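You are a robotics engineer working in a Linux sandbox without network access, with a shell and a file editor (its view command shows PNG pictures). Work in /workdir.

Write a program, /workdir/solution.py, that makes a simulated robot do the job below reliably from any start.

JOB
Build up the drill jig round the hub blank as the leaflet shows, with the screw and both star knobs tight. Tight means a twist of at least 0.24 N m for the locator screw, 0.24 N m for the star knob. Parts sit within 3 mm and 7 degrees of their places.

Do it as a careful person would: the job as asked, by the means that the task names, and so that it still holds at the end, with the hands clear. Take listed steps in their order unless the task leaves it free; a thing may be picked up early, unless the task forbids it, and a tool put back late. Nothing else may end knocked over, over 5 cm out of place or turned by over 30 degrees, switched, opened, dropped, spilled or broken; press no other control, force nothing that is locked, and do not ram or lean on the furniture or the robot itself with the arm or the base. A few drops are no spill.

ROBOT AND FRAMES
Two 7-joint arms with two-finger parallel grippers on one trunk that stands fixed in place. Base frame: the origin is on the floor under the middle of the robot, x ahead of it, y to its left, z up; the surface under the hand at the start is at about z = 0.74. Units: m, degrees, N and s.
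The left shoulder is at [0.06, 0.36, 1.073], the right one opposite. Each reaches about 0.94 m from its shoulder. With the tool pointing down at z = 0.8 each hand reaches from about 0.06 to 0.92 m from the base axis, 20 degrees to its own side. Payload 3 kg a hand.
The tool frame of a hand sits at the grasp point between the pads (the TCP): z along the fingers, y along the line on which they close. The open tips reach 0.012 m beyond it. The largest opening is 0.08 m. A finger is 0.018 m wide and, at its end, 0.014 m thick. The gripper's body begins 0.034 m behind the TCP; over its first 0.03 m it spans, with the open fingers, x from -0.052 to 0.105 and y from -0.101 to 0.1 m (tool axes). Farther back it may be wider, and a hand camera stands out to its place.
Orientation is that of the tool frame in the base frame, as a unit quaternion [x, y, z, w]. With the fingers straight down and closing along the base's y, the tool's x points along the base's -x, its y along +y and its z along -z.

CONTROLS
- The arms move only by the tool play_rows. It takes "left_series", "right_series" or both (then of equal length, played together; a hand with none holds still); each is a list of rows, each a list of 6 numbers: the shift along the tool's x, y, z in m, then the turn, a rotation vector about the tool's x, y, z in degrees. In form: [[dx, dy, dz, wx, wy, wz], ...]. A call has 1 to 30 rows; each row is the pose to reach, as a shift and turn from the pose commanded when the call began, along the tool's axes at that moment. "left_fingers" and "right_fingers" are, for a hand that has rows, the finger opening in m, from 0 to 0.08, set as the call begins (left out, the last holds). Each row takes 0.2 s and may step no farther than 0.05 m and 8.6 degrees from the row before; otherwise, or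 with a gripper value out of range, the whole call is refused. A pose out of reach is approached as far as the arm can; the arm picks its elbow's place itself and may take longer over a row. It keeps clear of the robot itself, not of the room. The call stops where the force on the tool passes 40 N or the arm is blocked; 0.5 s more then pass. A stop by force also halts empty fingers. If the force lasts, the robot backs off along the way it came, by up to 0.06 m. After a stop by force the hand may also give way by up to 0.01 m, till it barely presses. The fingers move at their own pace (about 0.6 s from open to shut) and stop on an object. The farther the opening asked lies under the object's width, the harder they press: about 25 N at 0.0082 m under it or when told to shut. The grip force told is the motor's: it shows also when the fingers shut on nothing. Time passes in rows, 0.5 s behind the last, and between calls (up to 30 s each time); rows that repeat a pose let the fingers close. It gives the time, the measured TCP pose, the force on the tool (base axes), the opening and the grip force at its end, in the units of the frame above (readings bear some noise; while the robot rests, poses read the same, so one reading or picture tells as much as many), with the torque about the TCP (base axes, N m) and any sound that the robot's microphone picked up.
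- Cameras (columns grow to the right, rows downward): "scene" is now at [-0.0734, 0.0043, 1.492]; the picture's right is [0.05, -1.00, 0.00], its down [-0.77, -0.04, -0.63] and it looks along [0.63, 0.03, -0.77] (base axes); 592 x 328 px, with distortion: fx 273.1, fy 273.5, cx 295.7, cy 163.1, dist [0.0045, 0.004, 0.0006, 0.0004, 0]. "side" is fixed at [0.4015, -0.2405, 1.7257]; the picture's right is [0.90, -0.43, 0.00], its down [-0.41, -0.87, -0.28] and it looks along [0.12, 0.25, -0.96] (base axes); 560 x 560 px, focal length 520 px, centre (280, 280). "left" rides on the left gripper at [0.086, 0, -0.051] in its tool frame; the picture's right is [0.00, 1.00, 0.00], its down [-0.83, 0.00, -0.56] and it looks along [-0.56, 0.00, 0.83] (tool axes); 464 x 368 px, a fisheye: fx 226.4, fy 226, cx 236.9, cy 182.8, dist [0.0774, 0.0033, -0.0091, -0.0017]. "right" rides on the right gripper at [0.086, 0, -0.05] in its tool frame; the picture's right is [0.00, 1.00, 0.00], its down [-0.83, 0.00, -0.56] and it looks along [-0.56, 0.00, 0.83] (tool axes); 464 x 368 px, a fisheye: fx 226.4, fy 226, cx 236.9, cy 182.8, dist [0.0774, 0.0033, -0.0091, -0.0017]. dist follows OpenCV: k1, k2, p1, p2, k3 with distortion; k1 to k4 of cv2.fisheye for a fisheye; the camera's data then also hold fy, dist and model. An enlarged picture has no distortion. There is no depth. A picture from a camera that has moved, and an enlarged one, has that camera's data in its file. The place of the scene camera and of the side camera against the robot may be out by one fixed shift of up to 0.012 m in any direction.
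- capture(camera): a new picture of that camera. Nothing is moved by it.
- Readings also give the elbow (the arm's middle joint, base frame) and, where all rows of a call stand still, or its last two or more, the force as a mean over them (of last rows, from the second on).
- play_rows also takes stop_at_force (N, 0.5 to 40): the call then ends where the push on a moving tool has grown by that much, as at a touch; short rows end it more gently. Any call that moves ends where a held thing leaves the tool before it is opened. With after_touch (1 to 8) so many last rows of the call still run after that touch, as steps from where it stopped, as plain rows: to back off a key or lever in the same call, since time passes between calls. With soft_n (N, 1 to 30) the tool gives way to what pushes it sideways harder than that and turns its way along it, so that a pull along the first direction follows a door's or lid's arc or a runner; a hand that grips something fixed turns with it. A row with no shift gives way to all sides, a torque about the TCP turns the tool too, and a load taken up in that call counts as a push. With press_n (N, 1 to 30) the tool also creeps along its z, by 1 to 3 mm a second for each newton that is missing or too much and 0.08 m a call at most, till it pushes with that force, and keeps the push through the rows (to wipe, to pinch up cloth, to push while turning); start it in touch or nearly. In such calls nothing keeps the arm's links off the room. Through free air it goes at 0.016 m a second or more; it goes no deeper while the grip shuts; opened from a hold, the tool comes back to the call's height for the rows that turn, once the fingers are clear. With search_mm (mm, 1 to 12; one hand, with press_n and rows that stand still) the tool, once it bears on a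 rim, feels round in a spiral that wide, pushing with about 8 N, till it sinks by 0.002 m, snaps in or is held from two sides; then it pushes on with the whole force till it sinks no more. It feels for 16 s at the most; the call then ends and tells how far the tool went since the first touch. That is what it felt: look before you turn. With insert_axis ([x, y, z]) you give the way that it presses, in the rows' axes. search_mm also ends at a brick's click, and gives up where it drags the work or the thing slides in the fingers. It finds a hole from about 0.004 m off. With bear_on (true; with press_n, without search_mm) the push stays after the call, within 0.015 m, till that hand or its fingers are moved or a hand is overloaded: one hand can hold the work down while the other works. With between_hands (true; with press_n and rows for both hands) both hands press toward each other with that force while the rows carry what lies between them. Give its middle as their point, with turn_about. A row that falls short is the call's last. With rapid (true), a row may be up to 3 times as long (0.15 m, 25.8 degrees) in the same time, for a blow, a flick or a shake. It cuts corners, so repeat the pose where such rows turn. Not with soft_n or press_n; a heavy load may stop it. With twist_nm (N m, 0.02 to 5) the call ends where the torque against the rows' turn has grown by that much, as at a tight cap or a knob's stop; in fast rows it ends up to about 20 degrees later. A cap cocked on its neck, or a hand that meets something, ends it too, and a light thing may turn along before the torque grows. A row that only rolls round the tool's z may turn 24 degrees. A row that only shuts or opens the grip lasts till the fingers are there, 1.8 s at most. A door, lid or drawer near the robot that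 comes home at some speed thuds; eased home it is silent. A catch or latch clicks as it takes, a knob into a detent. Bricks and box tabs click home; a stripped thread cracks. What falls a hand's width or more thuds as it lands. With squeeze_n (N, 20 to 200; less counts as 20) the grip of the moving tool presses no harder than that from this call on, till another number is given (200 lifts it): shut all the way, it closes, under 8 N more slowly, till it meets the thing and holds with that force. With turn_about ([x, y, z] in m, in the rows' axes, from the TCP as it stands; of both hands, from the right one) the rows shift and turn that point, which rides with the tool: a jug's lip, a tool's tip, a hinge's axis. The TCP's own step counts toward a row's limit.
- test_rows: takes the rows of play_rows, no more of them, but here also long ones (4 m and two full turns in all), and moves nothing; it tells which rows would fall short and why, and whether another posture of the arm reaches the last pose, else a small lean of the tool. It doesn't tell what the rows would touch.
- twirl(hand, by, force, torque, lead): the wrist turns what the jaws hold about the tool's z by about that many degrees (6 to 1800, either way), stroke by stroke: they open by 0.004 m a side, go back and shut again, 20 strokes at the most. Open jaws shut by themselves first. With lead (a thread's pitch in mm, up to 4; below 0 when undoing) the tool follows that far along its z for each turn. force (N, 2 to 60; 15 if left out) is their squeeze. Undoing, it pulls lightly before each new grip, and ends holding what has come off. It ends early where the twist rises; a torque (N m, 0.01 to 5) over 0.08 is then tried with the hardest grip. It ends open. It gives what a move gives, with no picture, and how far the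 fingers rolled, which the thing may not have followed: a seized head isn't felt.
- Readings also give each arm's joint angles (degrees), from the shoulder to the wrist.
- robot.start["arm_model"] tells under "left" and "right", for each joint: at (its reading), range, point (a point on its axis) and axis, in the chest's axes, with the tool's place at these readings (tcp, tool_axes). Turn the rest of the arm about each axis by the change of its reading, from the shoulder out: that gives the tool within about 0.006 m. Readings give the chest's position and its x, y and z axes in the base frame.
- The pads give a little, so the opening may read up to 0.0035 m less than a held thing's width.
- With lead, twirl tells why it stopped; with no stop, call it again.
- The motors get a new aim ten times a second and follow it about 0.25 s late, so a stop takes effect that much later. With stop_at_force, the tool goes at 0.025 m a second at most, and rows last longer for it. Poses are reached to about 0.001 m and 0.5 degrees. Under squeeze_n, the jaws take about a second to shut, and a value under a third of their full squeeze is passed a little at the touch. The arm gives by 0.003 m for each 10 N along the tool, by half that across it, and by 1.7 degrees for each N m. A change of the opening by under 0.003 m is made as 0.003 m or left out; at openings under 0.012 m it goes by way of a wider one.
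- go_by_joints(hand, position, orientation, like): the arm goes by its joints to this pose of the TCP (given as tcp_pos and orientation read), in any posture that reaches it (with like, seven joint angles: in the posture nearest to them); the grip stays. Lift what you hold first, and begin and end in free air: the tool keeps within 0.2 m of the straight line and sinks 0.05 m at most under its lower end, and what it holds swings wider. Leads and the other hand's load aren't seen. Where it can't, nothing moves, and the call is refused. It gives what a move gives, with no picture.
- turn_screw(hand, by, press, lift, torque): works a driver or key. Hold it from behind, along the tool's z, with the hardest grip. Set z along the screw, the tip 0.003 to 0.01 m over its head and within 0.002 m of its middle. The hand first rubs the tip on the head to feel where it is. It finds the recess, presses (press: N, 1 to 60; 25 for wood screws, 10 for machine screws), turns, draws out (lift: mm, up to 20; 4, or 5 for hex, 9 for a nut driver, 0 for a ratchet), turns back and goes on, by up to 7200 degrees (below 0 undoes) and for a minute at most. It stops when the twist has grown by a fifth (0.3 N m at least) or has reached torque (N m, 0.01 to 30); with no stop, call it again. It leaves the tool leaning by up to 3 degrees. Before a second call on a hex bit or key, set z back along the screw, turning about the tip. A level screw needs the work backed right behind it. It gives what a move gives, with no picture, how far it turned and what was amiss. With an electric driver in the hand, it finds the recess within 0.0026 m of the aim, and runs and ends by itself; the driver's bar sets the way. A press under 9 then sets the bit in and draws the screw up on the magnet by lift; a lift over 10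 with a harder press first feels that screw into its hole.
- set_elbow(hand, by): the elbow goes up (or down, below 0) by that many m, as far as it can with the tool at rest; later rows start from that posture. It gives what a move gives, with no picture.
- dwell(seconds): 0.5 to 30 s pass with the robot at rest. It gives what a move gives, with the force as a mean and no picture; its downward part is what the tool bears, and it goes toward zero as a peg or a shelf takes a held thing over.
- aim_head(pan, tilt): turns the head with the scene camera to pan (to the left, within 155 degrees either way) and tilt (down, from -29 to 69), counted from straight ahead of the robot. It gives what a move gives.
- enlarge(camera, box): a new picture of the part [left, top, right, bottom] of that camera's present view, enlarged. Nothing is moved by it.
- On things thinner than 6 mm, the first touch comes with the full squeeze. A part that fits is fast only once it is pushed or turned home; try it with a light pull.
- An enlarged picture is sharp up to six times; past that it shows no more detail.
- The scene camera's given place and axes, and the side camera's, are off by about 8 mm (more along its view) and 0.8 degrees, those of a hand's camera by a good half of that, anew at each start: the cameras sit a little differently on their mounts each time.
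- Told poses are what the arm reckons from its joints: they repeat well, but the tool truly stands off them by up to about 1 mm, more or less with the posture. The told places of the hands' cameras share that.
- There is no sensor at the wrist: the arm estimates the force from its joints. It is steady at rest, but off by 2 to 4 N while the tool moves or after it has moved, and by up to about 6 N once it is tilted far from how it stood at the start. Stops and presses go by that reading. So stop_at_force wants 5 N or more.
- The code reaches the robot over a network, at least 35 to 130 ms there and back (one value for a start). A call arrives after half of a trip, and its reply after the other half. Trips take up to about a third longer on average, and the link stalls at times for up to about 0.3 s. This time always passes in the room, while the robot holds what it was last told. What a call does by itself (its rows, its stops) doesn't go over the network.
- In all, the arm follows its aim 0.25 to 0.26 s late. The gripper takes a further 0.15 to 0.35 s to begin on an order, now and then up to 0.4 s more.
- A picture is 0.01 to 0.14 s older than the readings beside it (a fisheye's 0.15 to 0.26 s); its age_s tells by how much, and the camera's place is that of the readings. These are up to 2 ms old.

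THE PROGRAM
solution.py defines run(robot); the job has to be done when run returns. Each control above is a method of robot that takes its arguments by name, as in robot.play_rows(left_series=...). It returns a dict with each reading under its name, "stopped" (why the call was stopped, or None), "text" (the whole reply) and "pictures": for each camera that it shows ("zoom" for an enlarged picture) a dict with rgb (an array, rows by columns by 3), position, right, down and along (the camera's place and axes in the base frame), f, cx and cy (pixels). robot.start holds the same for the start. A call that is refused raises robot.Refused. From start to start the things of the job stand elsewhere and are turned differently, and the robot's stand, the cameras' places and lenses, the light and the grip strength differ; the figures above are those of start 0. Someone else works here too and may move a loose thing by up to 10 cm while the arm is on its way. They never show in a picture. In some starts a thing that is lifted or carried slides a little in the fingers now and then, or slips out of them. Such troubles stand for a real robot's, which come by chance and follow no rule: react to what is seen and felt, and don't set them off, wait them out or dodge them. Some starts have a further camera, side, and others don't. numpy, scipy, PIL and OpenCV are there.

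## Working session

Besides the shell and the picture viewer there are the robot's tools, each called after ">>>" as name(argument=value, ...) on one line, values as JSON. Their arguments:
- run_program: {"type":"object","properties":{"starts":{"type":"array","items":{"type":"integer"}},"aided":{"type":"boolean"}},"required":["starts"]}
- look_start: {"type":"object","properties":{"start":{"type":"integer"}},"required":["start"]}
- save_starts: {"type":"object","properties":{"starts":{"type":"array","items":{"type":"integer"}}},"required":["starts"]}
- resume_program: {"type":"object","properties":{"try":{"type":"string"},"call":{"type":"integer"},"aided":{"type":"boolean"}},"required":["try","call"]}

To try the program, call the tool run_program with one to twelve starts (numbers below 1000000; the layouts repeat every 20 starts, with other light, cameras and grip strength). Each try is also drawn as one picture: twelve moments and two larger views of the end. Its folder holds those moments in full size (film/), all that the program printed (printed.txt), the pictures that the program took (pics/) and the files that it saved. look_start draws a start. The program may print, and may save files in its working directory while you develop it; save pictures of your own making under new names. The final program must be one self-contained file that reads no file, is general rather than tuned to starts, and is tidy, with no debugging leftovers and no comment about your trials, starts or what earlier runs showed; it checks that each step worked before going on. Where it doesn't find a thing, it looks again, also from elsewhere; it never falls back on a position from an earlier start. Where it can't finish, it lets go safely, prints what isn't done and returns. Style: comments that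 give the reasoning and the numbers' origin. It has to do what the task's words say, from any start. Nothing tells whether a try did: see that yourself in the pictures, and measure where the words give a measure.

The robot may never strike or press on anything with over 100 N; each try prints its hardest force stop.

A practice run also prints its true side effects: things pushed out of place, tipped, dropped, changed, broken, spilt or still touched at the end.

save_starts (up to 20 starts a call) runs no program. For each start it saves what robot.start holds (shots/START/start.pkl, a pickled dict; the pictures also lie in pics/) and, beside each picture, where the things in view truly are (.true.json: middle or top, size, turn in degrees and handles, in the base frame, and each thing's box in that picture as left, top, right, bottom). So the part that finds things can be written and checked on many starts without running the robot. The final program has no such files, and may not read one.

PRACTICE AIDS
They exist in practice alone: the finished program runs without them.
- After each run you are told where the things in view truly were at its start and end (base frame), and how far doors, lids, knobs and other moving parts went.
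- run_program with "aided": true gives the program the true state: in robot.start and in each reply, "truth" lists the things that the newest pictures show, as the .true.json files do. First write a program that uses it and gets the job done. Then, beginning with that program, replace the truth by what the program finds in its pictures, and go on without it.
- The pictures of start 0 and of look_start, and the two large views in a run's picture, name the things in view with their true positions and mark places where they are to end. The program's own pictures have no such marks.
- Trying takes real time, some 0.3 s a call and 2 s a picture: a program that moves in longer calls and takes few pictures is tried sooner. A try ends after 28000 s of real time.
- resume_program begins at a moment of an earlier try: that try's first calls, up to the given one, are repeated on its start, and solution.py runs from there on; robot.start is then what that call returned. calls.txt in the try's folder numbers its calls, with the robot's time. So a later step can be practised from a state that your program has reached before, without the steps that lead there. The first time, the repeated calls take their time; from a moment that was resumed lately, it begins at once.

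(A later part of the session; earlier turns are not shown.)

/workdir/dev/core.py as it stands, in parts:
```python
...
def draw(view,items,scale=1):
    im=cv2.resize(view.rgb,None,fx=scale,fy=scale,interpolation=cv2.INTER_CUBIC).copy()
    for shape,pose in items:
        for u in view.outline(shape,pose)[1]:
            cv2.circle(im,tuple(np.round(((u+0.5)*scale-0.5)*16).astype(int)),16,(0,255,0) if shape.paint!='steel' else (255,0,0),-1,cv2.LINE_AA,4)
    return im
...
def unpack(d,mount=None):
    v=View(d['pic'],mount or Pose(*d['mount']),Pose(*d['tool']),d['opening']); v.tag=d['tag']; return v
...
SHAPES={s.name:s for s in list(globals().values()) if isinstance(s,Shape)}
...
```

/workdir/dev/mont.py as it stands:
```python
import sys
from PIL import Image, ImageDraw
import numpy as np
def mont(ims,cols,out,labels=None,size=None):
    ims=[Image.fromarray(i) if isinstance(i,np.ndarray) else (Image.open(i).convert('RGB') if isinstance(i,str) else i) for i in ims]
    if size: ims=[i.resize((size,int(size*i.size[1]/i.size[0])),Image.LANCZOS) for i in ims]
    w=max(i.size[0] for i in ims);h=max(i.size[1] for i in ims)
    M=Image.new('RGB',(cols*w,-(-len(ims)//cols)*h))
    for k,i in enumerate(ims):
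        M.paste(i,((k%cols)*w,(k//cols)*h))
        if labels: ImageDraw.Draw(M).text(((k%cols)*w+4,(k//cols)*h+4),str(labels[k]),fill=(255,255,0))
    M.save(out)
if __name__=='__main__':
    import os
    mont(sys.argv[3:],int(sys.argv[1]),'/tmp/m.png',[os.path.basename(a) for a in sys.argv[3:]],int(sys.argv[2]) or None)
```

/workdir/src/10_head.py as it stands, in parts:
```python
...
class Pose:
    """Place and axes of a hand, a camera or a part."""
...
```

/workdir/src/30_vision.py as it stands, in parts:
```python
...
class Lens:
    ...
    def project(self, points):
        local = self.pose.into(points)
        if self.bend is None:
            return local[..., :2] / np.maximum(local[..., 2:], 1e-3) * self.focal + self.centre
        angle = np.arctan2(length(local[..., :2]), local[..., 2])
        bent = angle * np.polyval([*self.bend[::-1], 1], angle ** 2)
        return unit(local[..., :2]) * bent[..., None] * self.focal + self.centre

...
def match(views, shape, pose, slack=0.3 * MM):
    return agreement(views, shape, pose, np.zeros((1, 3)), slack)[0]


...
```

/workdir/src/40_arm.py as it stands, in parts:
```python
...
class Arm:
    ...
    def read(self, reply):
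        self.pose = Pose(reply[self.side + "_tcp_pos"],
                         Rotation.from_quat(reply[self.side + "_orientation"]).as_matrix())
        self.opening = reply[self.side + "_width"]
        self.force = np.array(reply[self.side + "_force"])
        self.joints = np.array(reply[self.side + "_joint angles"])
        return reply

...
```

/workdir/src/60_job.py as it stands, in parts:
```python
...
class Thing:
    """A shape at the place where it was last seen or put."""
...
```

```bash
cd /workdir; cut -c1-330 runs/007_start4/log.txt | head -150
```

```text
left mount [-1.843  -0.4121 -9.9577] [-0.2325  0.4422  0.2677] [ 0.5356 -0.09    0.7423] -0.2918070949914174 0.9178053333010585
right mount [-0.9286  1.3321 -6.1309] [-0.7921 -0.2308  0.3315] [ 0.5354 -0.09    0.74  ] 0.2544151818325572 0.6026930878275911
== centre locator right [ 0.329 -0.078  0.74 ]
   yaw 93.0 clearance 16.616888081428595
   [0] far fit 0.69 [([0.3296, -0.0775, 0.74], np.float64(103.0))]
   yaw 93.0 clearance 17.104463966829826
   [1] near fit 0.61 [([0.3294, -0.077, 0.7384], np.float64(103.0))]
   down None [ 0.3662 -0.4045 -0.344 ]
   [2] at fit 0.58 [([0.3293, -0.0781, 0.7395], np.float64(103.0))]
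   hold [ 0.5865  0.5644 21.6155] width 0.0235 24.7 [0.9 0.3 1.2]
   lifted None 0.0235 [ 0.4  0.4 -1.8]
   in hand [ 0.4     0.311  21.5962] tilt [-0.0974 -0.6114  0.    ] yaw 102.85849614492894
   [3] held fit 0.52 [([0.329, -0.0773, 0.7948], np.float64(102.9))]
   yaw 60.0 clearance 13.92095173793614
   host [ 0.5352 -0.0902  0.7397] 0.33786894954019037 0.36626181837202343 lag [ 0.4352 -0.3832 -0.1154]
   [4] host fit 0.89 [([0.5352, -0.0902, 0.7397], np.float64(0.3))]
   host [ 0.5352 -0.0901  0.7396] 0.33695907963853644 0.3917723485311147 lag [-0.0104 -0.0481 -0.3065]
   [5] host fit 0.65 [([0.5352, -0.0901, 0.7396], np.float64(0.3))]
   in hand [ 0.3939  0.0448 21.6812] tilt [-0.1249 -0.4084  0.    ] yaw 70.09838513153694
   [6] held fit 0.45 [([0.5352, -0.0902, 0.7653], np.float64(70.1))]
   over [ 0.4589 -0.3437  0.2299] [1.7 0.3 0.3]
   down stopped in row 5 (right hand): the force on the tool changed by as much as was asked; the commanded pose now lies on the row's line, as far along as the tool got [ 0.1589  0.0563 -1.0701] [1.7 0.3 0.4]
   let go [-0.0204 -0.1516 -0.0009] in jig [ 0.0621 -0.1054 16.9305] 0.8404132389426654
   [7] placed fit 0.52 [([0.5352, -0.0903, 0.7565], np.float64(70.0))]
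== locator screw right [ 0.374 -0.263  0.74 ]
   yaw 67.0 clearance -22.957220661268927
   [8] far fit 0.73 [([0.374, -0.2626, 0.74], np.float64(167.0))]
   yaw 67.0 clearance -22.94696857962429
   [9] near fit 0.67 [([0.3739, -0.2626, 0.7402], np.float64(167.0))]
   down stopped in row 2 (right hand): the force on the tool changed by as much as was asked; the commanded pose now lies on the row's line, as far along as the tool got [ 4.3716  0.4449 28.4555]
   [10] at fit 0.63 [([0.3741, -0.262, 0.7394], np.float64(167.0))]
   hold [ 1.7438  1.0081 77.7382] width 0.0 17.6 [ 0.4 -0.4  3.4]
   lifted None 0.0 [ 1.   0.3 -0.4]
   in hand [ 1.8477 -0.0238 77.7774] tilt [2.2035 0.2204 0.    ] yaw 167.0021558676049
   [11] held fit 0.02 [([0.375, -0.2619, 0.7941], np.float64(167.0))]
   yaw 70.0 clearance 41.90005356532701
   host [ 0.5357 -0.0898  0.7569] 70.01686900334983 0.8719035525123875 lag [-2.0284  0.9792  0.4904]
   [12] host fit 0.81 [([0.5357, -0.0898, 0.7569], np.float64(70.0))]
   host [ 0.5358 -0.0894  0.756 ] 70.02386559725889 0.9197398522816462 lag [-0.8883  1.0071  1.4275]
   [13] host fit 0.69 [([0.5358, -0.0894, 0.756], np.float64(70.0))]
   in hand [ 1.6489  0.0761 77.684 ] tilt [2.2447 0.2018 0.    ] yaw 169.90400103348497
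   [14] held fit -0.06 [([0.5357, -0.0891, 0.7913], np.float64(169.9))]
   over [-1.0845  0.5795  1.0077] [0.9 0.2 0.8]
   down None [-0.7845  0.1795 -3.0923] [1.2 0.7 1.1]
   twirl t: 99.3
left_tcp_pos: [0.3506, 0.4999, 1.0502]
left_orientation: [0.003, 1.0, 0.001, -0.001]
left_force: [-0.8, -1.6, -0.2]
left_mean force: [-0.8, -1.59, -0.31]
left_wrist_torque: [0.17, -0.5, 0.0]
left_width: 0.08
left_finger_force: 0.0
left_joint angles: [-10.3, -41.7, -14.8, 158.6, -11.1, 62.7, -16.6]
left_elbow: [-0.0921, 0.3542, 1.3621]
right_tcp_pos: [0.5384, -0.089, 0.8307]
right_orientation: [-0.574, 0.819, 0.011, -0.005]
right_force: [1.3, 0.6, 1.1]
right_mean force: [1.32, 0.6, 1.19]
right_wrist_torque: [-0.03, 0.12, 0.22]
right_width: 0.0
right_finger_force: 18.1
right_joint angles: [-4.9, 28.2, 32.8, 125.6, -25.2, 33.6, -23.7]
right_elbow: [0.2731, -0.333, 1.3189]
chest position [-0.03, 0.12, 0.22] 0.19999999999997797
   [15] twirl fit 0.00 []
   let go [-0.1078 -0.5618 -0.3196] in jig [ 0.8928 -0.0487 13.0623] 0.8994677372713162
   [16] placed fit 0.08 [([0.5361, -0.0902, 0.7527], np.float64(170.0))]
== rest button right [ 0.496 -0.413  0.74 ]
   yaw 38.0 clearance 30.693062648598904
   [17] far fit 0.86 [([0.4968, -0.4135, 0.74], np.float64(-172.0))]
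   yaw 38.0 clearance 31.544975308191933
   [18] near fit 0.77 [([0.4969, -0.4128, 0.7375], np.float64(-172.0))]
   down None [ 1.2154  0.4664 -0.2146]
   [19] at fit 0.57 [([0.4956, -0.4136, 0.7397], np.float64(-172.0))]
   hold [ 2.6542  0.3623 20.615 ] width 0.0168 25.0 [ 0.2  0.2 -0.1]
   lifted None 0.0168 [ 1.   0.9 -0.4]
   in hand [ 2.5981  0.2224 20.526 ] tilt [ 0.4204 -0.2728  0.    ] yaw -172.11022503612384
   [20] held fit 0.43 [([0.4961, -0.4135, 0.7945], np.float64(-172.1))]
   yaw 1.0 clearance 2.4254318875167584
   host [ 0.5349 -0.0892  0.7399] 0.01494137866468964 0.37810485765709767 lag [-0.2369  0.7678 -0.9076]
   [21] host fit 0.90 [([0.5349, -0.0892, 0.7399], np.float64(0.0))]
   host [ 0.5349 -0.0892  0.7399] -0.08627214163567751 0.35618247311679896 lag [-0.3104  0.9472 -0.9758]
   [22] host fit 0.01 [([0.5349, -0.0892, 0.7399], np.float64(-0.1))]
   in hand [ 2.3983  0.2417 20.3199] tilt [ 0.4081 -0.1395  0.    ] yaw 150.52887312347372
   [23] held fit 0.39 [([0.5707, -0.088, 0.7653], np.float64(150.5))]
   over [ 0.1809  0.9738 -0.1799] [0.6 0.2 1.6]
   down stopped in row 4 (right hand): the force on the tool changed by as much as was asked; the commanded pose now lies on the row's line, as far along as the tool got [0.2809 0.2738 1.3201] [ 1.1 -0.7  0.9]
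   [24] rim fit 0.00 [([0.5349, -0.0892, 0.7399], np.float64(-0.1)), ([0.571, -0.089, 0.7523], np.float64(150.0))]
   search t: 133.8
left_tcp_pos: [0.3507, 0.4998, 1.0502]
left_orientation: [0.003, 1.0, 0.001, -0.001]
left_force: [-1.3, -0.1, 0.1]
left_mean force: [-1.61, -0.42, 0.26]
left_wrist_torque: [0.13, -0.37, 0.17]
left_width: 0.08
left_finger_force: 0.1
left_joint angles: [-10.3, -41.7, -14.8, 158.6, -11.1, 62.7, -16.6]
left_elbow: [-0.0921, 0.3542, 1.3621]
right_tcp_pos: [0.5733, -0.0903, 0.7728]
right_orient [-0.0191 -0.6262  1.5201] [2.3 1.7 0.1]
   let go [-0.3613  0.1765 -1.0756] in jig [35.5839 -0.3491 11.4543] 0.26323746104128365
   [25] placed fit 0.80 [([0.5705, -0.0896, 0.7514], np.float64(150.9))]
== rest button right [ 0.661 -0.234  0.74 ]
   yaw 56.0 clearance 15.756856596680773
   [26] far fit 0.83 [([0.6617, -0.2335, 0.74], np.float64(126.0))]
   yaw 56.0 clearance 14.960761257069489
   [27] near fit 0.78 [([0.6606, -0.2341, 0.7393], np.float64(126.0))]
   down None [-0.6121 -0.2257  0.4866]
   [28] at fit 0.64 [([0.6603, -0.2344, 0.7401], np.float64(126.0))]
   hold [-0.0156 -0.2827 22.67  ] width 0.0168 24.9 [0.8 0.9 0.2]
   lifted None 0.0168 [ 1.2  0.3 -0.6]
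   in hand [-0.44    0.368  22.1734] tilt [-0.1579  0.2672  0.    ] yaw 126.00800173935887
   [29] held fit 0.28 [([0.6605, -0.2343, 0.7943], np.float64(126.0))]
   yaw -70.0 clearance 3.679112908404662
   host [ 0.5366 -0.0895  0.7403] 0.1529423091954978 0.22047640042287076 lag [-0.769  -0.6605 -0.326 ]
   [30] host fit 0.82 [([0.5366, -0.0895, 0.7403], np.float64(0.2))]
   host [ 0.5366 -0.0896  0.7403] 0.2024816313654832 0.13957793197360738 lag [-0.3738 -0.0714 -0.1281]
   [31] host fit 0.19 [([0.5366, -0.0896, 0.7403], np.float64(0.2))]
   in hand [-0.3673  0.4211 22.2303] tilt [-0.0739  0.2609  0.    ] yaw 0.1620783905554276
   [32] held fit 0.22 [([0.5187, -0.0586, 0.7667], np.float64(0.2))]
   over [ 0.2405 -0.1234 -0.271 ] [ 1.2  0.7 -0.4]
   down stopped in row 6 (right hand): the force on the tool changed by as much as was asked; the commanded pose now lies on the row's line, as far along as the tool got [-0.7595  0.2766 -0.571 ] [-0.8  0.7  1.9]
   let go [ 0.8391 -0.2167  0.197 ] in jig [-17.9549  31.3038  10.6243] 0.43392615371072196
   [33] placed fit 0.70 [([0.5185, -0.0584, 0.7509], np.float64(0.1))]
== rest button right [ 0.66  -0.014  0.74 ]
   yaw 73.0 clearance 13.056363841243465
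   [34] far fit 0.85 [([0.6595, -0.0132, 0.74], np.float64(-117.0))]
   yaw 73.0 clearance 13.212984074321962
   [35] near fit 0.75 [([0.6591, -0.0154, 0.7411], np.float64(-117.0))]
   down None [ 0.828  -0.3649  0.0626]
   [36] at fit 0.53 [([0.6593, -0.0147, 0.7402], np.float64(-117.0))]
   hold [-0.941   0.9136 24.0225] width 0.0168 24.5 [0.2 0.  1.4]
   lifted None 0.0168 [ 1.4  0.8 -0.8]
   in hand [-1.1259  0.1531 23.8099] tilt [-0.0943 -0.1927  0.    ] yaw -117.00273126608707
   [37] held fit 0.28 [([0.6595, -0.0148, 0.7952], np.float64(-117.0))]
   yaw 70.0 clearance 3.7276016350757564
   host [ 0.5349 -0.0903  0.7398] 0.3556612814233254 0.1824645474491649 lag [ 0.2194 -0.2865 -0.1599]
   [38] host fit 0.80 [([0.5349, -0.0903, 0.7398], np.float64(0.4))]
   host [ 0.5349 -0.0903  0.7398] 0.37108977702461254 0.23639151322536828 lag [ 0.4815 -0.1185  0.151 ]
   [39] host fit 0.40 [([0.5349, -0.0903, 0.7398], np.float64(0.4))]
   in hand [-1.1056  0.2704 23.8398] tilt [-0.063  -0.2192  0.    ] yaw -119.54372157806088
   [40] held fit 0.34 [([0.5173, -0.1216, 0.7661], np.float64(-119.5))]
   over [ 0.1757  0.1257 -0.537 ] [1.3 0.  0.9]
   down stopped in row 6 (right hand): the force on the tool changed by as much as was asked; the commanded pose now lies on the row's line, as far along as the tool got [ 0.1757 -0.3743  0.763 ] [ 0.3 -0.3  0.3]
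   let go [-0.0275  0.4521 -0.3555] in jig [-17.855  -31.2422  11.4013] 0.6260751714670735
   [41] placed fit 0.64 [([0.5172, -0.1217, 0.7511], np.float64(-119.4))]
== hub blank left [0.611 0.096 0.74 ]
   yaw -74.0 clearance 38.97975015778923
   [42] far fit 0.75 [([0.6121, 0.0936, 0.74], np.float64(16.0))]
   yaw -74.0 clearance 38.93918985683789
```

```bash
cd /workdir; tail -qn1 runs/007_start*/log.txt; cat > dev/lg.sh <<'E'
grep -v -E "^(left|right)_|^chest" $1 | sed -e 's/np.float64//g; s/the force on the tool changed by as much as was asked; the commanded pose now lies on the row.s line, as far along as the tool got/TOUCH/; s/\(\.[0-9][0-9][0-9][0-9]\)[0-9]*/\1/g' | cut -c1-${2:-200}
E
sh dev/lg.sh runs/007_start4/log.txt | sed -n '/== hub/,$p' | grep -v -E "yaw .* clearance|far fit|near fit|lifted" | head -120; cat runs/007_start4/calls.txt | grep -n twirl | cut -c1-400
```

```text
575.2752850055695
1944.7449612617493
1931.8044085502625
== hub blank left [0.611 0.096 0.74 ]
   down None [-2.4547 -1.1024 -0.7365]
   [44] at fit 0.76 [([0.6122, 0.0935, 0.739], (16.1))]
   hold [ 0.4677  2.5027 23.9957] width 0.0398 24.8 [-1.  -1.   0.3]
   in hand [ 0.5067  0.3575 24.4677] tilt [ 0.0601 -0.2987  0.    ] yaw 16.2148
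   [45] held fit 0.73 [([0.6097, 0.0929, 0.7934], (16.2))]
   host [ 0.5352 -0.0918  0.7564] 70.0239 0.9230 lag [-2.9876 -0.9431 -1.1578]
   [46] host fit 0.63 [([0.5352, -0.0918, 0.7564], (70.0))]
   host [ 0.5352 -0.0916  0.7568] 70.0240 0.9262 lag [-3.3333 -0.8541 -0.8339]
   [47] host fit 0.00 [([0.5352, -0.0916, 0.7568], (70.0))]
   in hand [ 0.8703  0.21   24.4234] tilt [ 0.1317 -0.3938  0.    ] yaw -0.1128
   [48] held fit 0.76 [([0.532, -0.0925, 0.7887], (-0.1))]
   over [-3.4936 -0.8759 -0.6601] [-0.9 -1.4 -0.9]
   down stopped in row 5 (left hand): TOUCH [-2.6936 -0.8759 13.7399] [-1.  -2.1 -1.2]
   [49] rim fit 0.00 [([0.5352, -0.0916, 0.7568], (70.0)), ([0.5326, -0.0926, 0.7821], (0.0))]
   search t: 243.1
   let go [-0.2706  0.1389  0.5425] in jig [ 1.4776 -1.5193 29.3046] 0.2668
   [50] placed fit 0.75 [([0.5363, -0.0918, 0.7691], (-0.5))]
== spacer sleeve right [ 0.354 -0.383  0.74 ]
   down None [ 0.7924  0.2022 -0.9595]
   [53] at fit 0.58 [([0.3533, -0.383, 0.7401], (-31.0))]
   hold [ 2.8512  1.0549 35.7719] width 0.0219 25.0 [ 1.  -0.7  1.7]
   in hand [ 2.9076 -0.0097 36.2715] tilt [0.1207 0.1271 0.    ] yaw -31.0044
   [54] held fit 0.62 [([0.3536, -0.3836, 0.7944], (-31.0))]
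   host [ 0.5356 -0.0896  0.7381] 0.3060 0.1574 lag [ 0.967  -1.18    1.8107]
   [55] host fit 0.85 [([0.5356, -0.0896, 0.7381], (0.3))]
   host [ 0.5355 -0.0895  0.7381] 0.3034 0.1408 lag [ 1.4237 -0.895   1.144 ]
   [56] host fit 0.65 [([0.5355, -0.0895, 0.7381], (0.3))]
   in hand [ 3.2705  0.0998 35.9482] tilt [-0.0166  0.2905  0.    ] yaw -10.0723
   [57] held fit 0.54 [([0.5365, -0.0187, 0.8315], (-10.1))]
   over [ 1.2946 -0.1581  0.889 ] [ 0.9  0.  -1. ]
   down stopped in row 5 (right hand): TOUCH [ 0.5946 -0.4581 66.589 ] [1.6 1.2 0.2]
   [58] rim fit 0.00 [([0.5355, -0.0895, 0.7381], (0.3)), ([0.5358, -0.0178, 0.8248], (-10.1))]
   search t: 282.0
   let go [ 0.1818 -0.2891 -0.0954] in jig [ 0.0309 71.1842 21.5933] 0.1195
   [59] placed fit 0.68 [([0.5351, -0.0184, 0.7598], (-10.1))]
== spacer sleeve right [ 0.66  -0.122  0.74 ]
   down None [0.2647 0.558  0.2868]
   [62] at fit 0.55 [([0.6597, -0.1224, 0.7397], (125.0))]
   hold [ 0.3471  0.0442 39.6877] width 0.0216 24.8 [1.  0.  0.7]
   in hand [ 0.5773 -0.1167 39.4576] tilt [ 0.1908 -0.2517  0.    ] yaw 124.9895
   [63] held fit 0.73 [([0.6599, -0.1236, 0.7943], (125.0))]
   host [ 0.5351 -0.0892  0.7384] 0.2004 0.2102 lag [ 0.0031  0.3427 -0.0984]
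   [64] host fit 0.82 [([0.5351, -0.0892, 0.7384], (0.2))]
   host [ 0.5351 -0.0892  0.7385] 0.1672 0.2702 lag [ 0.2957 -0.193  -0.0298]
   [65] host fit 0.73 [([0.5351, -0.0892, 0.7385], (0.2))]
   in hand [ 0.5436  0.0516 39.6751] tilt [ 0.1383 -0.2281  0.    ] yaw 130.2651
   [66] held fit 0.64 [([0.5354, -0.1616, 0.8305], (130.3))]
   over [ 0.0129 -0.2739 -0.6223] [ 1.   0.5 -0.1]
   down stopped in row 5 (right hand): TOUCH [-0.2871 -0.7739  1.3777] [ 0.5 -0.3  1.8]
   [67] rim fit 0.00 [([0.5351, -0.0892, 0.7385], (0.2)), ([0.5349, -0.1619, 0.7596], (130.3))]
   search t: 318.1
   let go [0.22  0.452 0.965] in jig [ -0.1831 -73.1786  21.5424] 0.3071
   [68] placed fit 0.68 [([0.535, -0.1624, 0.7598], (130.4))]
== bush plate right [0.318 0.063 0.74 ]
   down None [-0.2548 -0.2994 -0.2182]
   [71] at fit 0.82 [([0.3179, 0.0619, 0.7392], (32.4))]
   hold [ 1.1793  0.277  28.8119] width 0.0207 24.8 [1.1 0.9 1.6]
   in hand [ 1.4744 -0.8036 28.817 ] tilt [-0.1061 -0.3081  0.    ] yaw 32.4411
   [72] held fit 0.82 [([0.3177, 0.061, 0.7939], (32.4))]
   host [ 0.5358 -0.0897  0.7392] 0.3948 0.2164 lag [0.2712 0.5629 0.2831]
   [73] host fit 0.84 [([0.5358, -0.0897, 0.7392], (0.4))]
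   host [ 0.5357 -0.0897  0.7392] 0.4232 0.1885 lag [-0.38    0.7153  0.5277]
   [74] host fit 0.95 [([0.5357, -0.0897, 0.7392], (0.4))]
   in hand [ 1.4436  0.0536 28.6943] tilt [-0.0509 -0.2462  0.    ] yaw 0.2403
   [75] held fit 0.78 [([0.5351, -0.089, 0.8322], (0.2))]
   over [0.0445 0.7027 0.0725] [ 0.8  0.6 -3.9]
   down stopped in row 4 (right hand): TOUCH [-0.4555  0.1027 12.2725] [ 1.  -0.2 -1.8]
   [76] rim fit 0.00 [([0.5357, -0.0897, 0.7392], (0.4)), ([0.5349, -0.0897, 0.8135], (0.4))]
   search t: 350.2
   let go [ 0.094  -0.2488 -0.4647] in jig [-1.0296 -0.7163 61.7994] 0.2806
   [77] placed fit 0.85 [([0.5345, -0.0904, 0.801], (0.4))]
== star knob right [ 0.43  -0.098  0.74 ]
   down None [ 0.5747  0.3206 -0.0535]
   [80] at fit 0.37 [([0.4293, -0.0981, 0.7399], (39.5))]
   hold [ 1.1598  0.2517 22.4901] width 0.0308 25.2 [ 1.6 -1.4  0.8]
   in hand [ 1.0645  0.1619 22.3577] tilt [-0.0239 -0.459   0.    ] yaw 39.9479
   [81] held fit 0.51 [([0.4288, -0.0986, 0.7945], (39.9))]
   host [ 0.5352 -0.0902  0.8001] 0.4139 0.2821 lag [-0.2393 -0.4678 -0.3483]
   [82] host fit 0.88 [([0.5352, -0.0902, 0.8001], (0.4))]
   host [ 0.5351 -0.0902  0.8002] 0.4179 0.2519 lag [ 0.546  -0.5008  0.1398]
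   [83] host fit 0.83 [([0.5351, -0.0902, 0.8002], (0.4))]
   in hand [ 1.4523  0.2191 22.4955] tilt [-0.0314 -0.4046  0.    ] yaw 80.4934
   [84] held fit 0.48 [([0.5358, -0.018, 0.8304], (80.5))]
   over [ 0.0494 -0.0191 -0.1414] [ 0.3 -0.1  1.4]
   down stopped in row 4 (right hand): TOUCH [-0.5506 -0.7191  0.1586] [0.4 0.1 0.7]
   twirl t: 442.6
   [85] twirl fit 0.00 []
   twirl t: 507.6
   [86] twirl fit 0.00 []
   twirl t: 565.4
   [87] twirl fit 0.00 []
   let go [-0.2897 -1.0368  0.9573] in jig [ 1.1697 72.0852 74.7064] 0.3799
   [88] placed fit 0.60 [([0.5361, -0.0176, 0.814], (-143.0))]
== star knob right [ 0.395 -0.174  0.74 ]
   down None [ 0.3895 -0.0197  0.4471]
   [91] at fit 0.46 [([0.3945, -0.1747, 0.7401], (121.5))]
   hold [ 0.4028  0.4312 23.2977] width 0.0306 24.5 [1.4 0.5 1.5]
   in hand [ 0.1965  0.2968 23.0026] tilt [ 0.1239 -0.5287  0.    ] yaw 121.6893
   [92] held fit 0.45 [([0.3942, -0.1753, 0.7953], (121.7))]
   host [ 0.5347 -0.0905  0.802 ] 0.3713 0.2096 lag [-0.0153 -0.1846  0.3349]
   [93] host fit 0.81 [([0.5347, -0.0905, 0.802], (0.4))]
   host [ 0.5347 -0.0903  0.8017] 0.4759 0.1649 lag [-0.2966 -0.0731  0.5034]
   [94] host fit 0.65 [([0.5347, -0.0903, 0.8017], (0.5))]
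   in hand [ 0.2908  0.0684 23.1376] tilt [ 0.1494 -0.6032  0.    ] yaw 130.2929
   [95] held fit 0.53 [([0.5351, -0.1618, 0.8332], (130.3))]
   over [-0.2833 -0.2304  0.2142] [ 1.1 -0.4 -0.2]
   down stopped in row 5 (right hand): TOUCH [-0.4833 -0.5304 -1.3858] [ 1.5 -0.6  0.8]
   twirl t: 661.6
   [96] twirl fit 0.00 []
   twirl t: 726.9
   [97] twirl fit 0.00 []
   twirl t: 762.7
   [98] twirl fit 0.00 []
   let go [ 0.3944 -0.4876 -0.534 ] in jig [ -1.2818 -73.0295  76.8567] 0.5852
   [99] placed fit 0.13 [([0.5347, -0.1627, 0.8161], (156.2))]
== large drill bush right [ 0.633 -0.343  0.74 ]
   down None [-0.6734 -0.468  -0.5346]
   [102] at fit 0.58 [([0.6331, -0.3429, 0.7395], (-26.0))]
   hold [ 0.282   0.0473 22.3143] width 0.0212 25.0 [0.7 0.5 0.6]
66:66 99.3 s twirl
246:246 442.6 s twirl
248:248 507.6 s twirl
250:250 565.4 s twirl
272:272 661.6 s twirl
274:274 726.9 s twirl
276:276 762.7 s twirl
```

```bash
cd /workdir; sh dev/lg.sh runs/007_start7/log.txt 150 | grep -v -E "yaw .* clearance|host \[|over \[|twirl fit" | head -130
```

```text
left mount [-0.9471  9.1174  3.0906] [-0.2    -0.4035 -0.0564] [0.5344 0.0094 0.7392] 0.2559 0.1362
right mount [ 0.4934 -3.0411 -2.7719] [-0.0562 -0.2404  0.251 ] [0.5344 0.0101 0.7385] -0.1393 0.2808
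== centre locator left [0.632 0.065 0.74 ]
   [0] far fit 0.60 [([0.6312, 0.0643, 0.74], (57.0))]
   [1] near fit 0.58 [([0.6317, 0.0648, 0.7401], (57.0))]
   down None [ 0.0326 -0.5712 -0.1586]
   [2] at fit 0.65 [([0.6323, 0.0647, 0.7392], (57.0))]
   hold [-0.2089  0.5946 23.698 ] width 0.0235 34.9 [-1.1 -2.7  1.1]
   lifted None 0.0235 [-2.6 -2.7 -1.3]
   in hand [-0.5103  0.0102 23.7335] tilt [0.1166 0.0655 0.    ] yaw 56.8811
   [3] held fit 0.53 [([0.6319, 0.0642, 0.7949], (56.9))]
   [4] host fit 0.94 [([0.535, 0.01, 0.7391], (0.3))]
   [5] host fit 0.47 [([0.535, 0.01, 0.7391], (0.4))]
   in hand [-0.5213  0.105  23.4544] tilt [0.577  0.2263 0.    ] yaw 30.5237
   [6] held fit 0.47 [([0.5353, 0.0101, 0.7652], (30.5))]
   down stopped in row 5 (left hand): TOUCH [ 0.7153 -0.2054 -0.696 ] [-0.8 -1.5  1.1]
   let go [-0.1476 -0.1428 -0.4314] in jig [ 0.4486 -0.3529 16.8708] 0.4900
   [7] placed fit 0.68 [([0.5355, 0.0097, 0.756], (30.5))]
== locator screw left [0.565 0.267 0.74 ]
   [8] far fit 0.68 [([0.5643, 0.2661, 0.74], (43.0))]
   [9] near fit 0.74 [([0.5649, 0.2663, 0.7404], (43.0))]
   down None [-0.0564 -0.3216  0.1851]
   [10] at fit 0.67 [([0.5653, 0.2659, 0.7396], (43.0))]
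   hold [-0.3202 -0.1123 49.3194] width 0.0118 35.6 [-4.  -1.2 -1.1]
   lifted None 0.0118 [-1.9  0.1 -1.4]
   in hand [-0.2941 -0.2426 49.4804] tilt [ 0.3544 -0.0953  0.    ] yaw 43.0090
   [11] held fit 0.63 [([0.5645, 0.2661, 0.7946], (43.0))]
   [12] host fit 0.83 [([0.5351, 0.0088, 0.7551], (30.5))]
   [13] host fit 0.64 [([0.5352, 0.0091, 0.7557], (30.5))]
   in hand [-0.3785 -0.04   49.4247] tilt [ 0.3547 -0.1006  0.    ] yaw 20.1995
   [14] held fit 0.72 [([0.5346, 0.0083, 0.7878], (20.2))]
   down stopped in row 7 (left hand): TOUCH [-0.3166  0.2029 -1.9958] [-0.3 -1.1 -0.1]
   twirl t: 159.4
ches [0.31, -0.61, 0.17] -1.7000
   twirl t: 232.9
   let go [ 0.5848  0.1216 -0.1853] in jig [ 0.3925  0.1063 13.8623] 1.0040
   [17] placed fit 0.33 [([0.5355, 0.0101, 0.753], (-44.6))]
== rest button left [0.641 0.149 0.74 ]
   [18] far fit 0.79 [([0.6412, 0.1484, 0.74], (81.0))]
   [19] near fit 0.01 [([0.6429, 0.1454, 0.7392], (81.0))]
   down None [-0.4536  0.1865  0.3579]
   [20] at fit -0.01 [([0.6425, 0.1451, 0.7389], (81.0))]
   hold [-0.5336 -0.09   23.6637] width 0.0 27.0 [-1.  -1.2  1.3]
   lifted None 0.0 [-2.7 -0.3  0.4]
   in hand [-0.5822  0.2409 23.6191] tilt [ 0.0957 -0.0774  0.    ] yaw 81.1618
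   [21] held fit 0.05 [([0.6432, 0.1456, 0.794], (81.2))]
   [22] host fit 0.95 [([0.5339, 0.0084, 0.7396], (0.3))]
   [23] host fit 0.75 [([0.534, 0.0085, 0.7397], (0.4))]
   in hand [-0.6467  0.2791 23.5343] tilt [ 0.1031 -0.0346  0.    ] yaw -29.4740
   [24] held fit 0.01 [([0.5696, 0.0088, 0.7655], (-29.5))]
   down None [ 0.1837  0.4531 -1.7205] [-4.  -1.4  4.8]
   let go [ 0.245  -0.0591 -0.1642] in jig [36.5657  0.4339  9.1143] 0.2622
   [25] placed fit 0.13 [([0.5706, 0.0092, 0.7487], (-29.5))]
== rest button left [0.352 0.032 0.74 ]
   [26] far fit 0.81 [([0.3508, 0.0311, 0.74], (-118.0))]
   [27] near fit 0.81 [([0.3515, 0.0303, 0.7379], (-118.0))]
   down None [-0.3003 -0.3087 -0.3548]
   [28] at fit 0.62 [([0.3517, 0.031, 0.739], (-118.0))]
   hold [ 1.0805  0.2655 21.4837] width 0.0167 35.2 [-1.8 -1.4 -0.6]
   lifted None 0.0167 [-1.2 -2.5 -1.1]
   in hand [ 0.84    0.4313 21.2518] tilt [ 0.2157 -0.0075  0.    ] yaw -118.0047
   [29] held fit 0.44 [([0.3517, 0.0309, 0.7941], (-118.0))]
   [30] host fit 0.83 [([0.5346, 0.0099, 0.7393], (0.2))]
   [31] host fit 0.56 [([0.5346, 0.01, 0.7394], (0.2))]
   in hand [ 0.8585  0.3345 21.2932] tilt [ 0.2603 -0.0014  0.    ] yaw -89.5170
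   [32] held fit 0.35 [([0.517, 0.0412, 0.7655], (-89.5))]
   down stopped in row 6 (left hand): TOUCH [ 0.2757 -0.5616  0.3923] [-4.8  0.   0.1]
   let go [-0.2515  0.1688 -0.7218] in jig [-18.0482  30.7856  10.6698] 0.1437
   [33] placed fit 0.72 [([0.5165, 0.0407, 0.7501], (-89.5))]
== rest button right [ 0.633 -0.013  0.74 ]
   [34] far fit 0.83 [([0.6331, -0.0133, 0.74], (-26.0))]
   [35] near fit 0.79 [([0.6326, -0.0131, 0.7383], (-26.0))]
   down None [-0.1327 -0.428  -0.1728]
   [36] at fit 0.59 [([0.6326, -0.0129, 0.738], (-26.0))]
   hold [-0.3079 -0.5131 23.1472] width 0.0168 35.1 [-0.6  1.3  1.7]
   lifted None 0.0168 [-0.6  0.  -2. ]
   in hand [-0.4209 -0.1918 22.9293] tilt [-0.038  -0.0128  0.    ] yaw -26.0052
   [37] held fit 0.48 [([0.6319, -0.0133, 0.7927], (-26.0))]
   [38] host fit 0.80 [([0.5353, 0.0095, 0.7386], (-0.4))]
   [39] host fit 0.11 [([0.5354, 0.0095, 0.7386], (-0.5))]
   in hand [-0.2401 -0.4925 23.2966] tilt [-0.1143 -0.0783  0.    ] yaw -100.3712
   [40] held fit 0.43 [([0.5173, -0.0221, 0.7642], (-100.4))]
   down stopped in row 6 (right hand): TOUCH [-0.4556  0.7784 -0.3758] [-0.1  1.4  2.1]
   let go [-0.7056 -0.3923 -0.4511] in jig [-19.2222 -30.7166  10.1685] 0.2881
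   [41] placed fit 0.62 [([0.5159, -0.0211, 0.7488], (-100.4))]
== hub blank left [0.558 0.182 0.74 ]
   [42] far fit 0.76 [([0.5578, 0.1809, 0.74], (-77.9))]
   [43] near fit 0.73 [([0.5581, 0.1809, 0.7386], (-77.9))]
   down None [0.4545 0.5118 0.7141]
   [44] at fit 0.73 [([0.5583, 0.1818, 0.7392], (-77.9))]
   hold [ 0.4022 -0.2089 25.1199] width 0.0392 35.1 [-2.  -1.8  1.2]
   lifted None 0.0392 [-1.6 -0.1 -2.8]
   in hand [ 0.733  -0.175  24.8083] tilt [ 0.4266 -0.4376  0.    ] yaw -78.0576
   [45] held fit 0.67 [([0.558, 0.1818, 0.7944], (-78.1))]
   [46] host fit 0.09 [([0.5344, 0.008, 0.7557], (30.5))]
   [47] host fit 0.00 [([0.5344, 0.008, 0.7557], (30.5))]
   in hand [ 0.431   0.4777 24.709 ] tilt [ 0.2664 -0.1998  0.    ] yaw -89.6498
   [48] held fit 0.71 [([0.5345, 0.0088, 0.7898], (-89.6))]
   down stopped in row 7 (left hand): TOUCH [-0.0076  1.3205  2.5088] [ 0.2 -2.1 -2.1]
   [49] rim fit 0.00 [([0.5344, 0.008, 0.7557], (30.5)), ([0.5345, 0.0095, 0.7697], (-89.6))]
   search t: 369.9
   let go [-0.5933 -0.6121 -0.5663] in jig [-2.0218  0.4457 29.8623] 4.6520
   [50] placed fit 0.67 [([0.5334, 0.0099, 0.7684], (-91.6))]
== spacer sleeve left [0.293 0.089 0.74 ]
   [51] far fit 0.68 [([0.292, 0.0879, 0.74], (-42.0))]
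   [52] near fit 0.65 [([0.2926, 0.0872, 0.7391], (-42.0))]
   down None [ 2.8723  2.226  -5.3022]
   [53] at fit 0.40 [([0.2928, 0.0874, 0.7394], (-42.0))]
   hold [-2.2287 -2.9024 33.3402] width 0.0211 35.2 [-3.5 -1.3  2.4]
   lifted None 0.0211 [-1.4 -0.8 -3.3]
   in hand [-1.8807  0.4253 33.7957] tilt [ 0.3078 -0.2062  0.    ] yaw -41.9819
   [54] held fit 0.72 [([0.2957, 0.0874, 0.7946], (-42.0))]
   [55] host fit 0.87 [([0.5332, 0.0092, 0.7385], (0.2))]
   [56] host fit 0.08 [([0.5333, 0.0091, 0.7386], (0.3))]
   in hand [-1.5976  0.5583 33.7707] tilt [ 0.3886 -0.304   0.    ] yaw -29.4086
   [57] held fit 0.65 [([0.5358, 0.0853, 0.8266], (-29.4))]
   down stopped in row 3 (left hand): TOUCH [ 3.0208  3.4766 66.7788] [-3.2 -3.   0.7]
   [58] rim fit 0.00 [([0.5333, 0.0091, 0.7386], (0.3)), ([0.5363, 0.0847, 0.8253], (-29.4))]
   search t: 402.0
   let go [-0.5811  0.1778 -0.112 ] in jig [ 1.0908 72.8814 20.672 ] 0.3072
   [59] placed fit 0.71 [([0.5341, 0.0821, 0.7592], (-29.4))]
== spacer sleeve right [ 0.397 -0.175  0.74 ]
   [60] far fit 0.74 [([0.3962, -0.1747, 0.74], (162.0))]
   [61] near fit 0.55 [([0.3968, -0.1742, 0.7376], (162.0))]
   down stopped in row 2 (right hand): TOUCH [-0.3464  4.4444 37.0846]
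   [62] at fit 0.18 [([0.3968, -0.175, 0.7385], (162.0))]
   hold [ 4.0224 -6.3934 75.0035] width 0.0 27.0 [1.4 0.1 1. ]
   lifted None 0.0 [-0.5 -0.6  0.9]
   in hand [ 3.818  -0.0034 74.8866] tilt [ 3.4161 -0.6023  0.    ] yaw 161.9744
   [63] held fit -0.01 [([0.3906, -0.1732, 0.7938], (162.0))]
```

```bash
cd /workdir/runs/007_start7; python3 ../../dev/mont.py 4 400 ov/006*.jpg ov/007*.jpg ov/010*.jpg ov/013*.jpg ov/014*.jpg ov/015*.jpg ov/016*.jpg ov/017*.jpg ov/031*.jpg ov/032*.jpg ov/033*.jpg ov/046*.jpg; grep -n -A22 "twirl t: 232" log.txt | cut -c1-200 | tail -8; ls . film; sed -n 60,70p calls.txt
```

```text
81-right_width: 0.0799
82-right_finger_force: 0.1
83-right_joint angles: [-26.8, -40.6, 1.0, 158.9, 0.7, 61.8, -26.3]
84-right_elbow: [-0.067, -0.2941, 1.367]
85-chest positio [0.03, -0.22, -0.01] 1.0999999999999899
86-   [16] twirl fit 0.00 []
87-   let go [ 0.5848  0.1216 -0.1853] in jig [ 0.3925  0.1063 13.8623] 1.0040877994462625
88-   [17] placed fit 0.33 [([0.5355, 0.0101, 0.753], np.float64(-44.6))]
.:
calls.txt
film
film.png
log.txt
ov
pics
printed.txt
solution.py

film:
00_0s.png
01_28s.png
02_48s.png
03_69s.png
04_89s.png
05_246s.png
06_290s.png
07_370s.png
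08_441s.png
09_638s.png
10_838s.png
11_1045s.png
60 88.7 s enlarge
61 90.3 s play_rows
62 90.4 s enlarge
63 91.7 s play_rows
64 93.2 s play_rows
65 94.8 s play_rows
66 96.8 s play_rows
67 159.4 s twirl
68 159.4 s enlarge
69 232.9 s twirl
70 232.9 s enlarge
```

View /tmp/m.png

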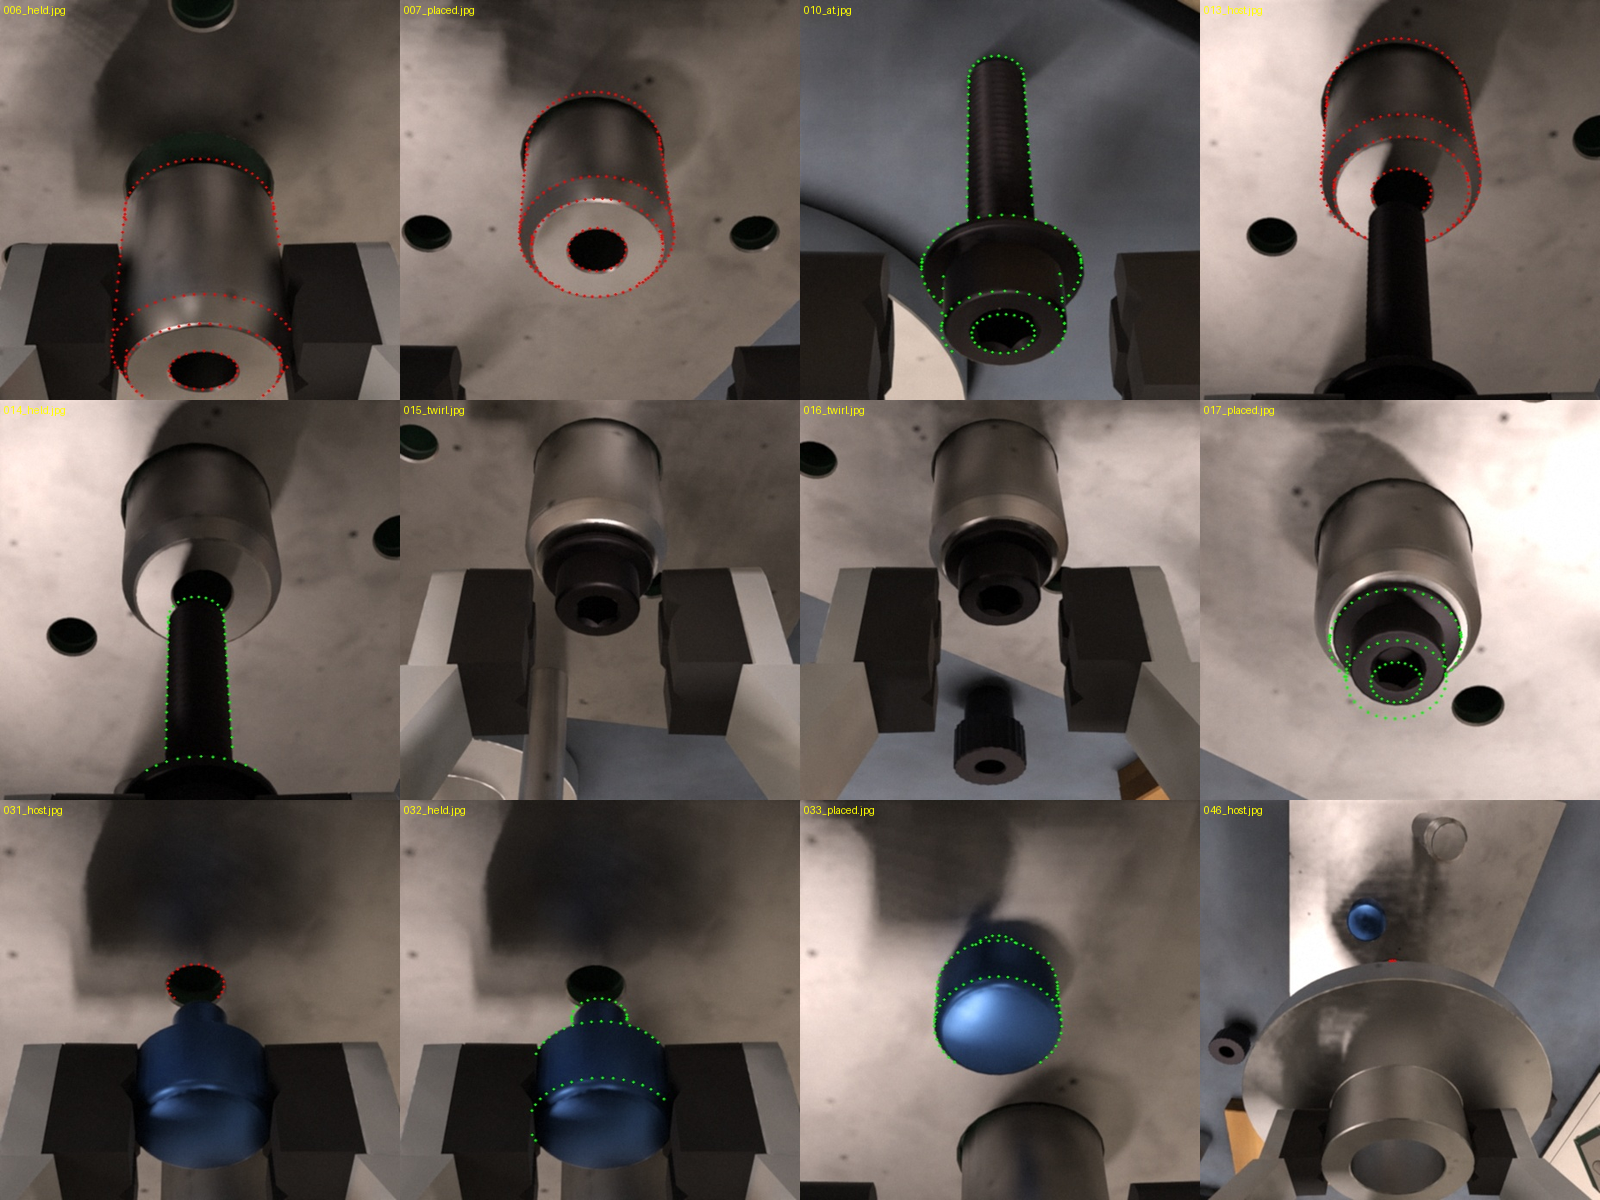

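```bash
cd /workdir; cat >> dev/core.py <<'E'
def load_notes(run):
    out=[]
    for f in sorted(glob.glob(f'/workdir/runs/{run}/ov/*.pkl')):
        d=pickle.load(open(f,'rb')); v=unpack(d)
        v.things=[Thing(SHAPES[n],Pose(p,a)) for n,p,a in d['things']]
        v.blockers=[Thing(SHAPES[n],Pose(p,a)) for n,p,a in d['blockers']]
        v.n=int(f[-7:-4]); out.append(v)
    return out
def bright(im,g=0.6): return (255*(im/255.)**g).astype(np.uint8)
E
cat > /tmp/a.py <<'E'
exec(open('/workdir/dev/core.py').read())
N=load_notes('007_start7')+load_notes('007_start0')
ims=[]
for sh in (SCREW,BUTTON,KNOB,LARGE_BUSH,SMALL_BUSH,LOCATOR):
    v=[v for v in N if v.tag=='at' and v.things[0].shape is sh and match([v],*v.things[0])>0.4][0]
    c=v.project(v.things[0].middle)*2
    v.rgb=bright(v.rgb); im=np.pad(draw(v,v.things,2),((300,300),(300,300),(0,0))); c=c.astype(int)+300
    ims.append(im[c[1]-330:c[1]+370,c[0]-280:c[0]+280])
mont(ims,3,'/tmp/m.png')
E
python3 /tmp/a.py; head -3 runs/007_start0/log.txt
```

```text
left mount [-1.0719  3.8044 -2.4772] [ 0.2881 -0.1914  0.5895] [0.6334 0.0097 0.7391] -0.10390417370452786 0.0835477128209145
right mount [3.4432 3.3991 8.735 ] [ 0.1732 -0.078   0.1686] [0.6346 0.0115 0.7397] -0.5287478022181779 0.43891938106070694
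== centre locator left [0.522 0.037 0.74 ]
```

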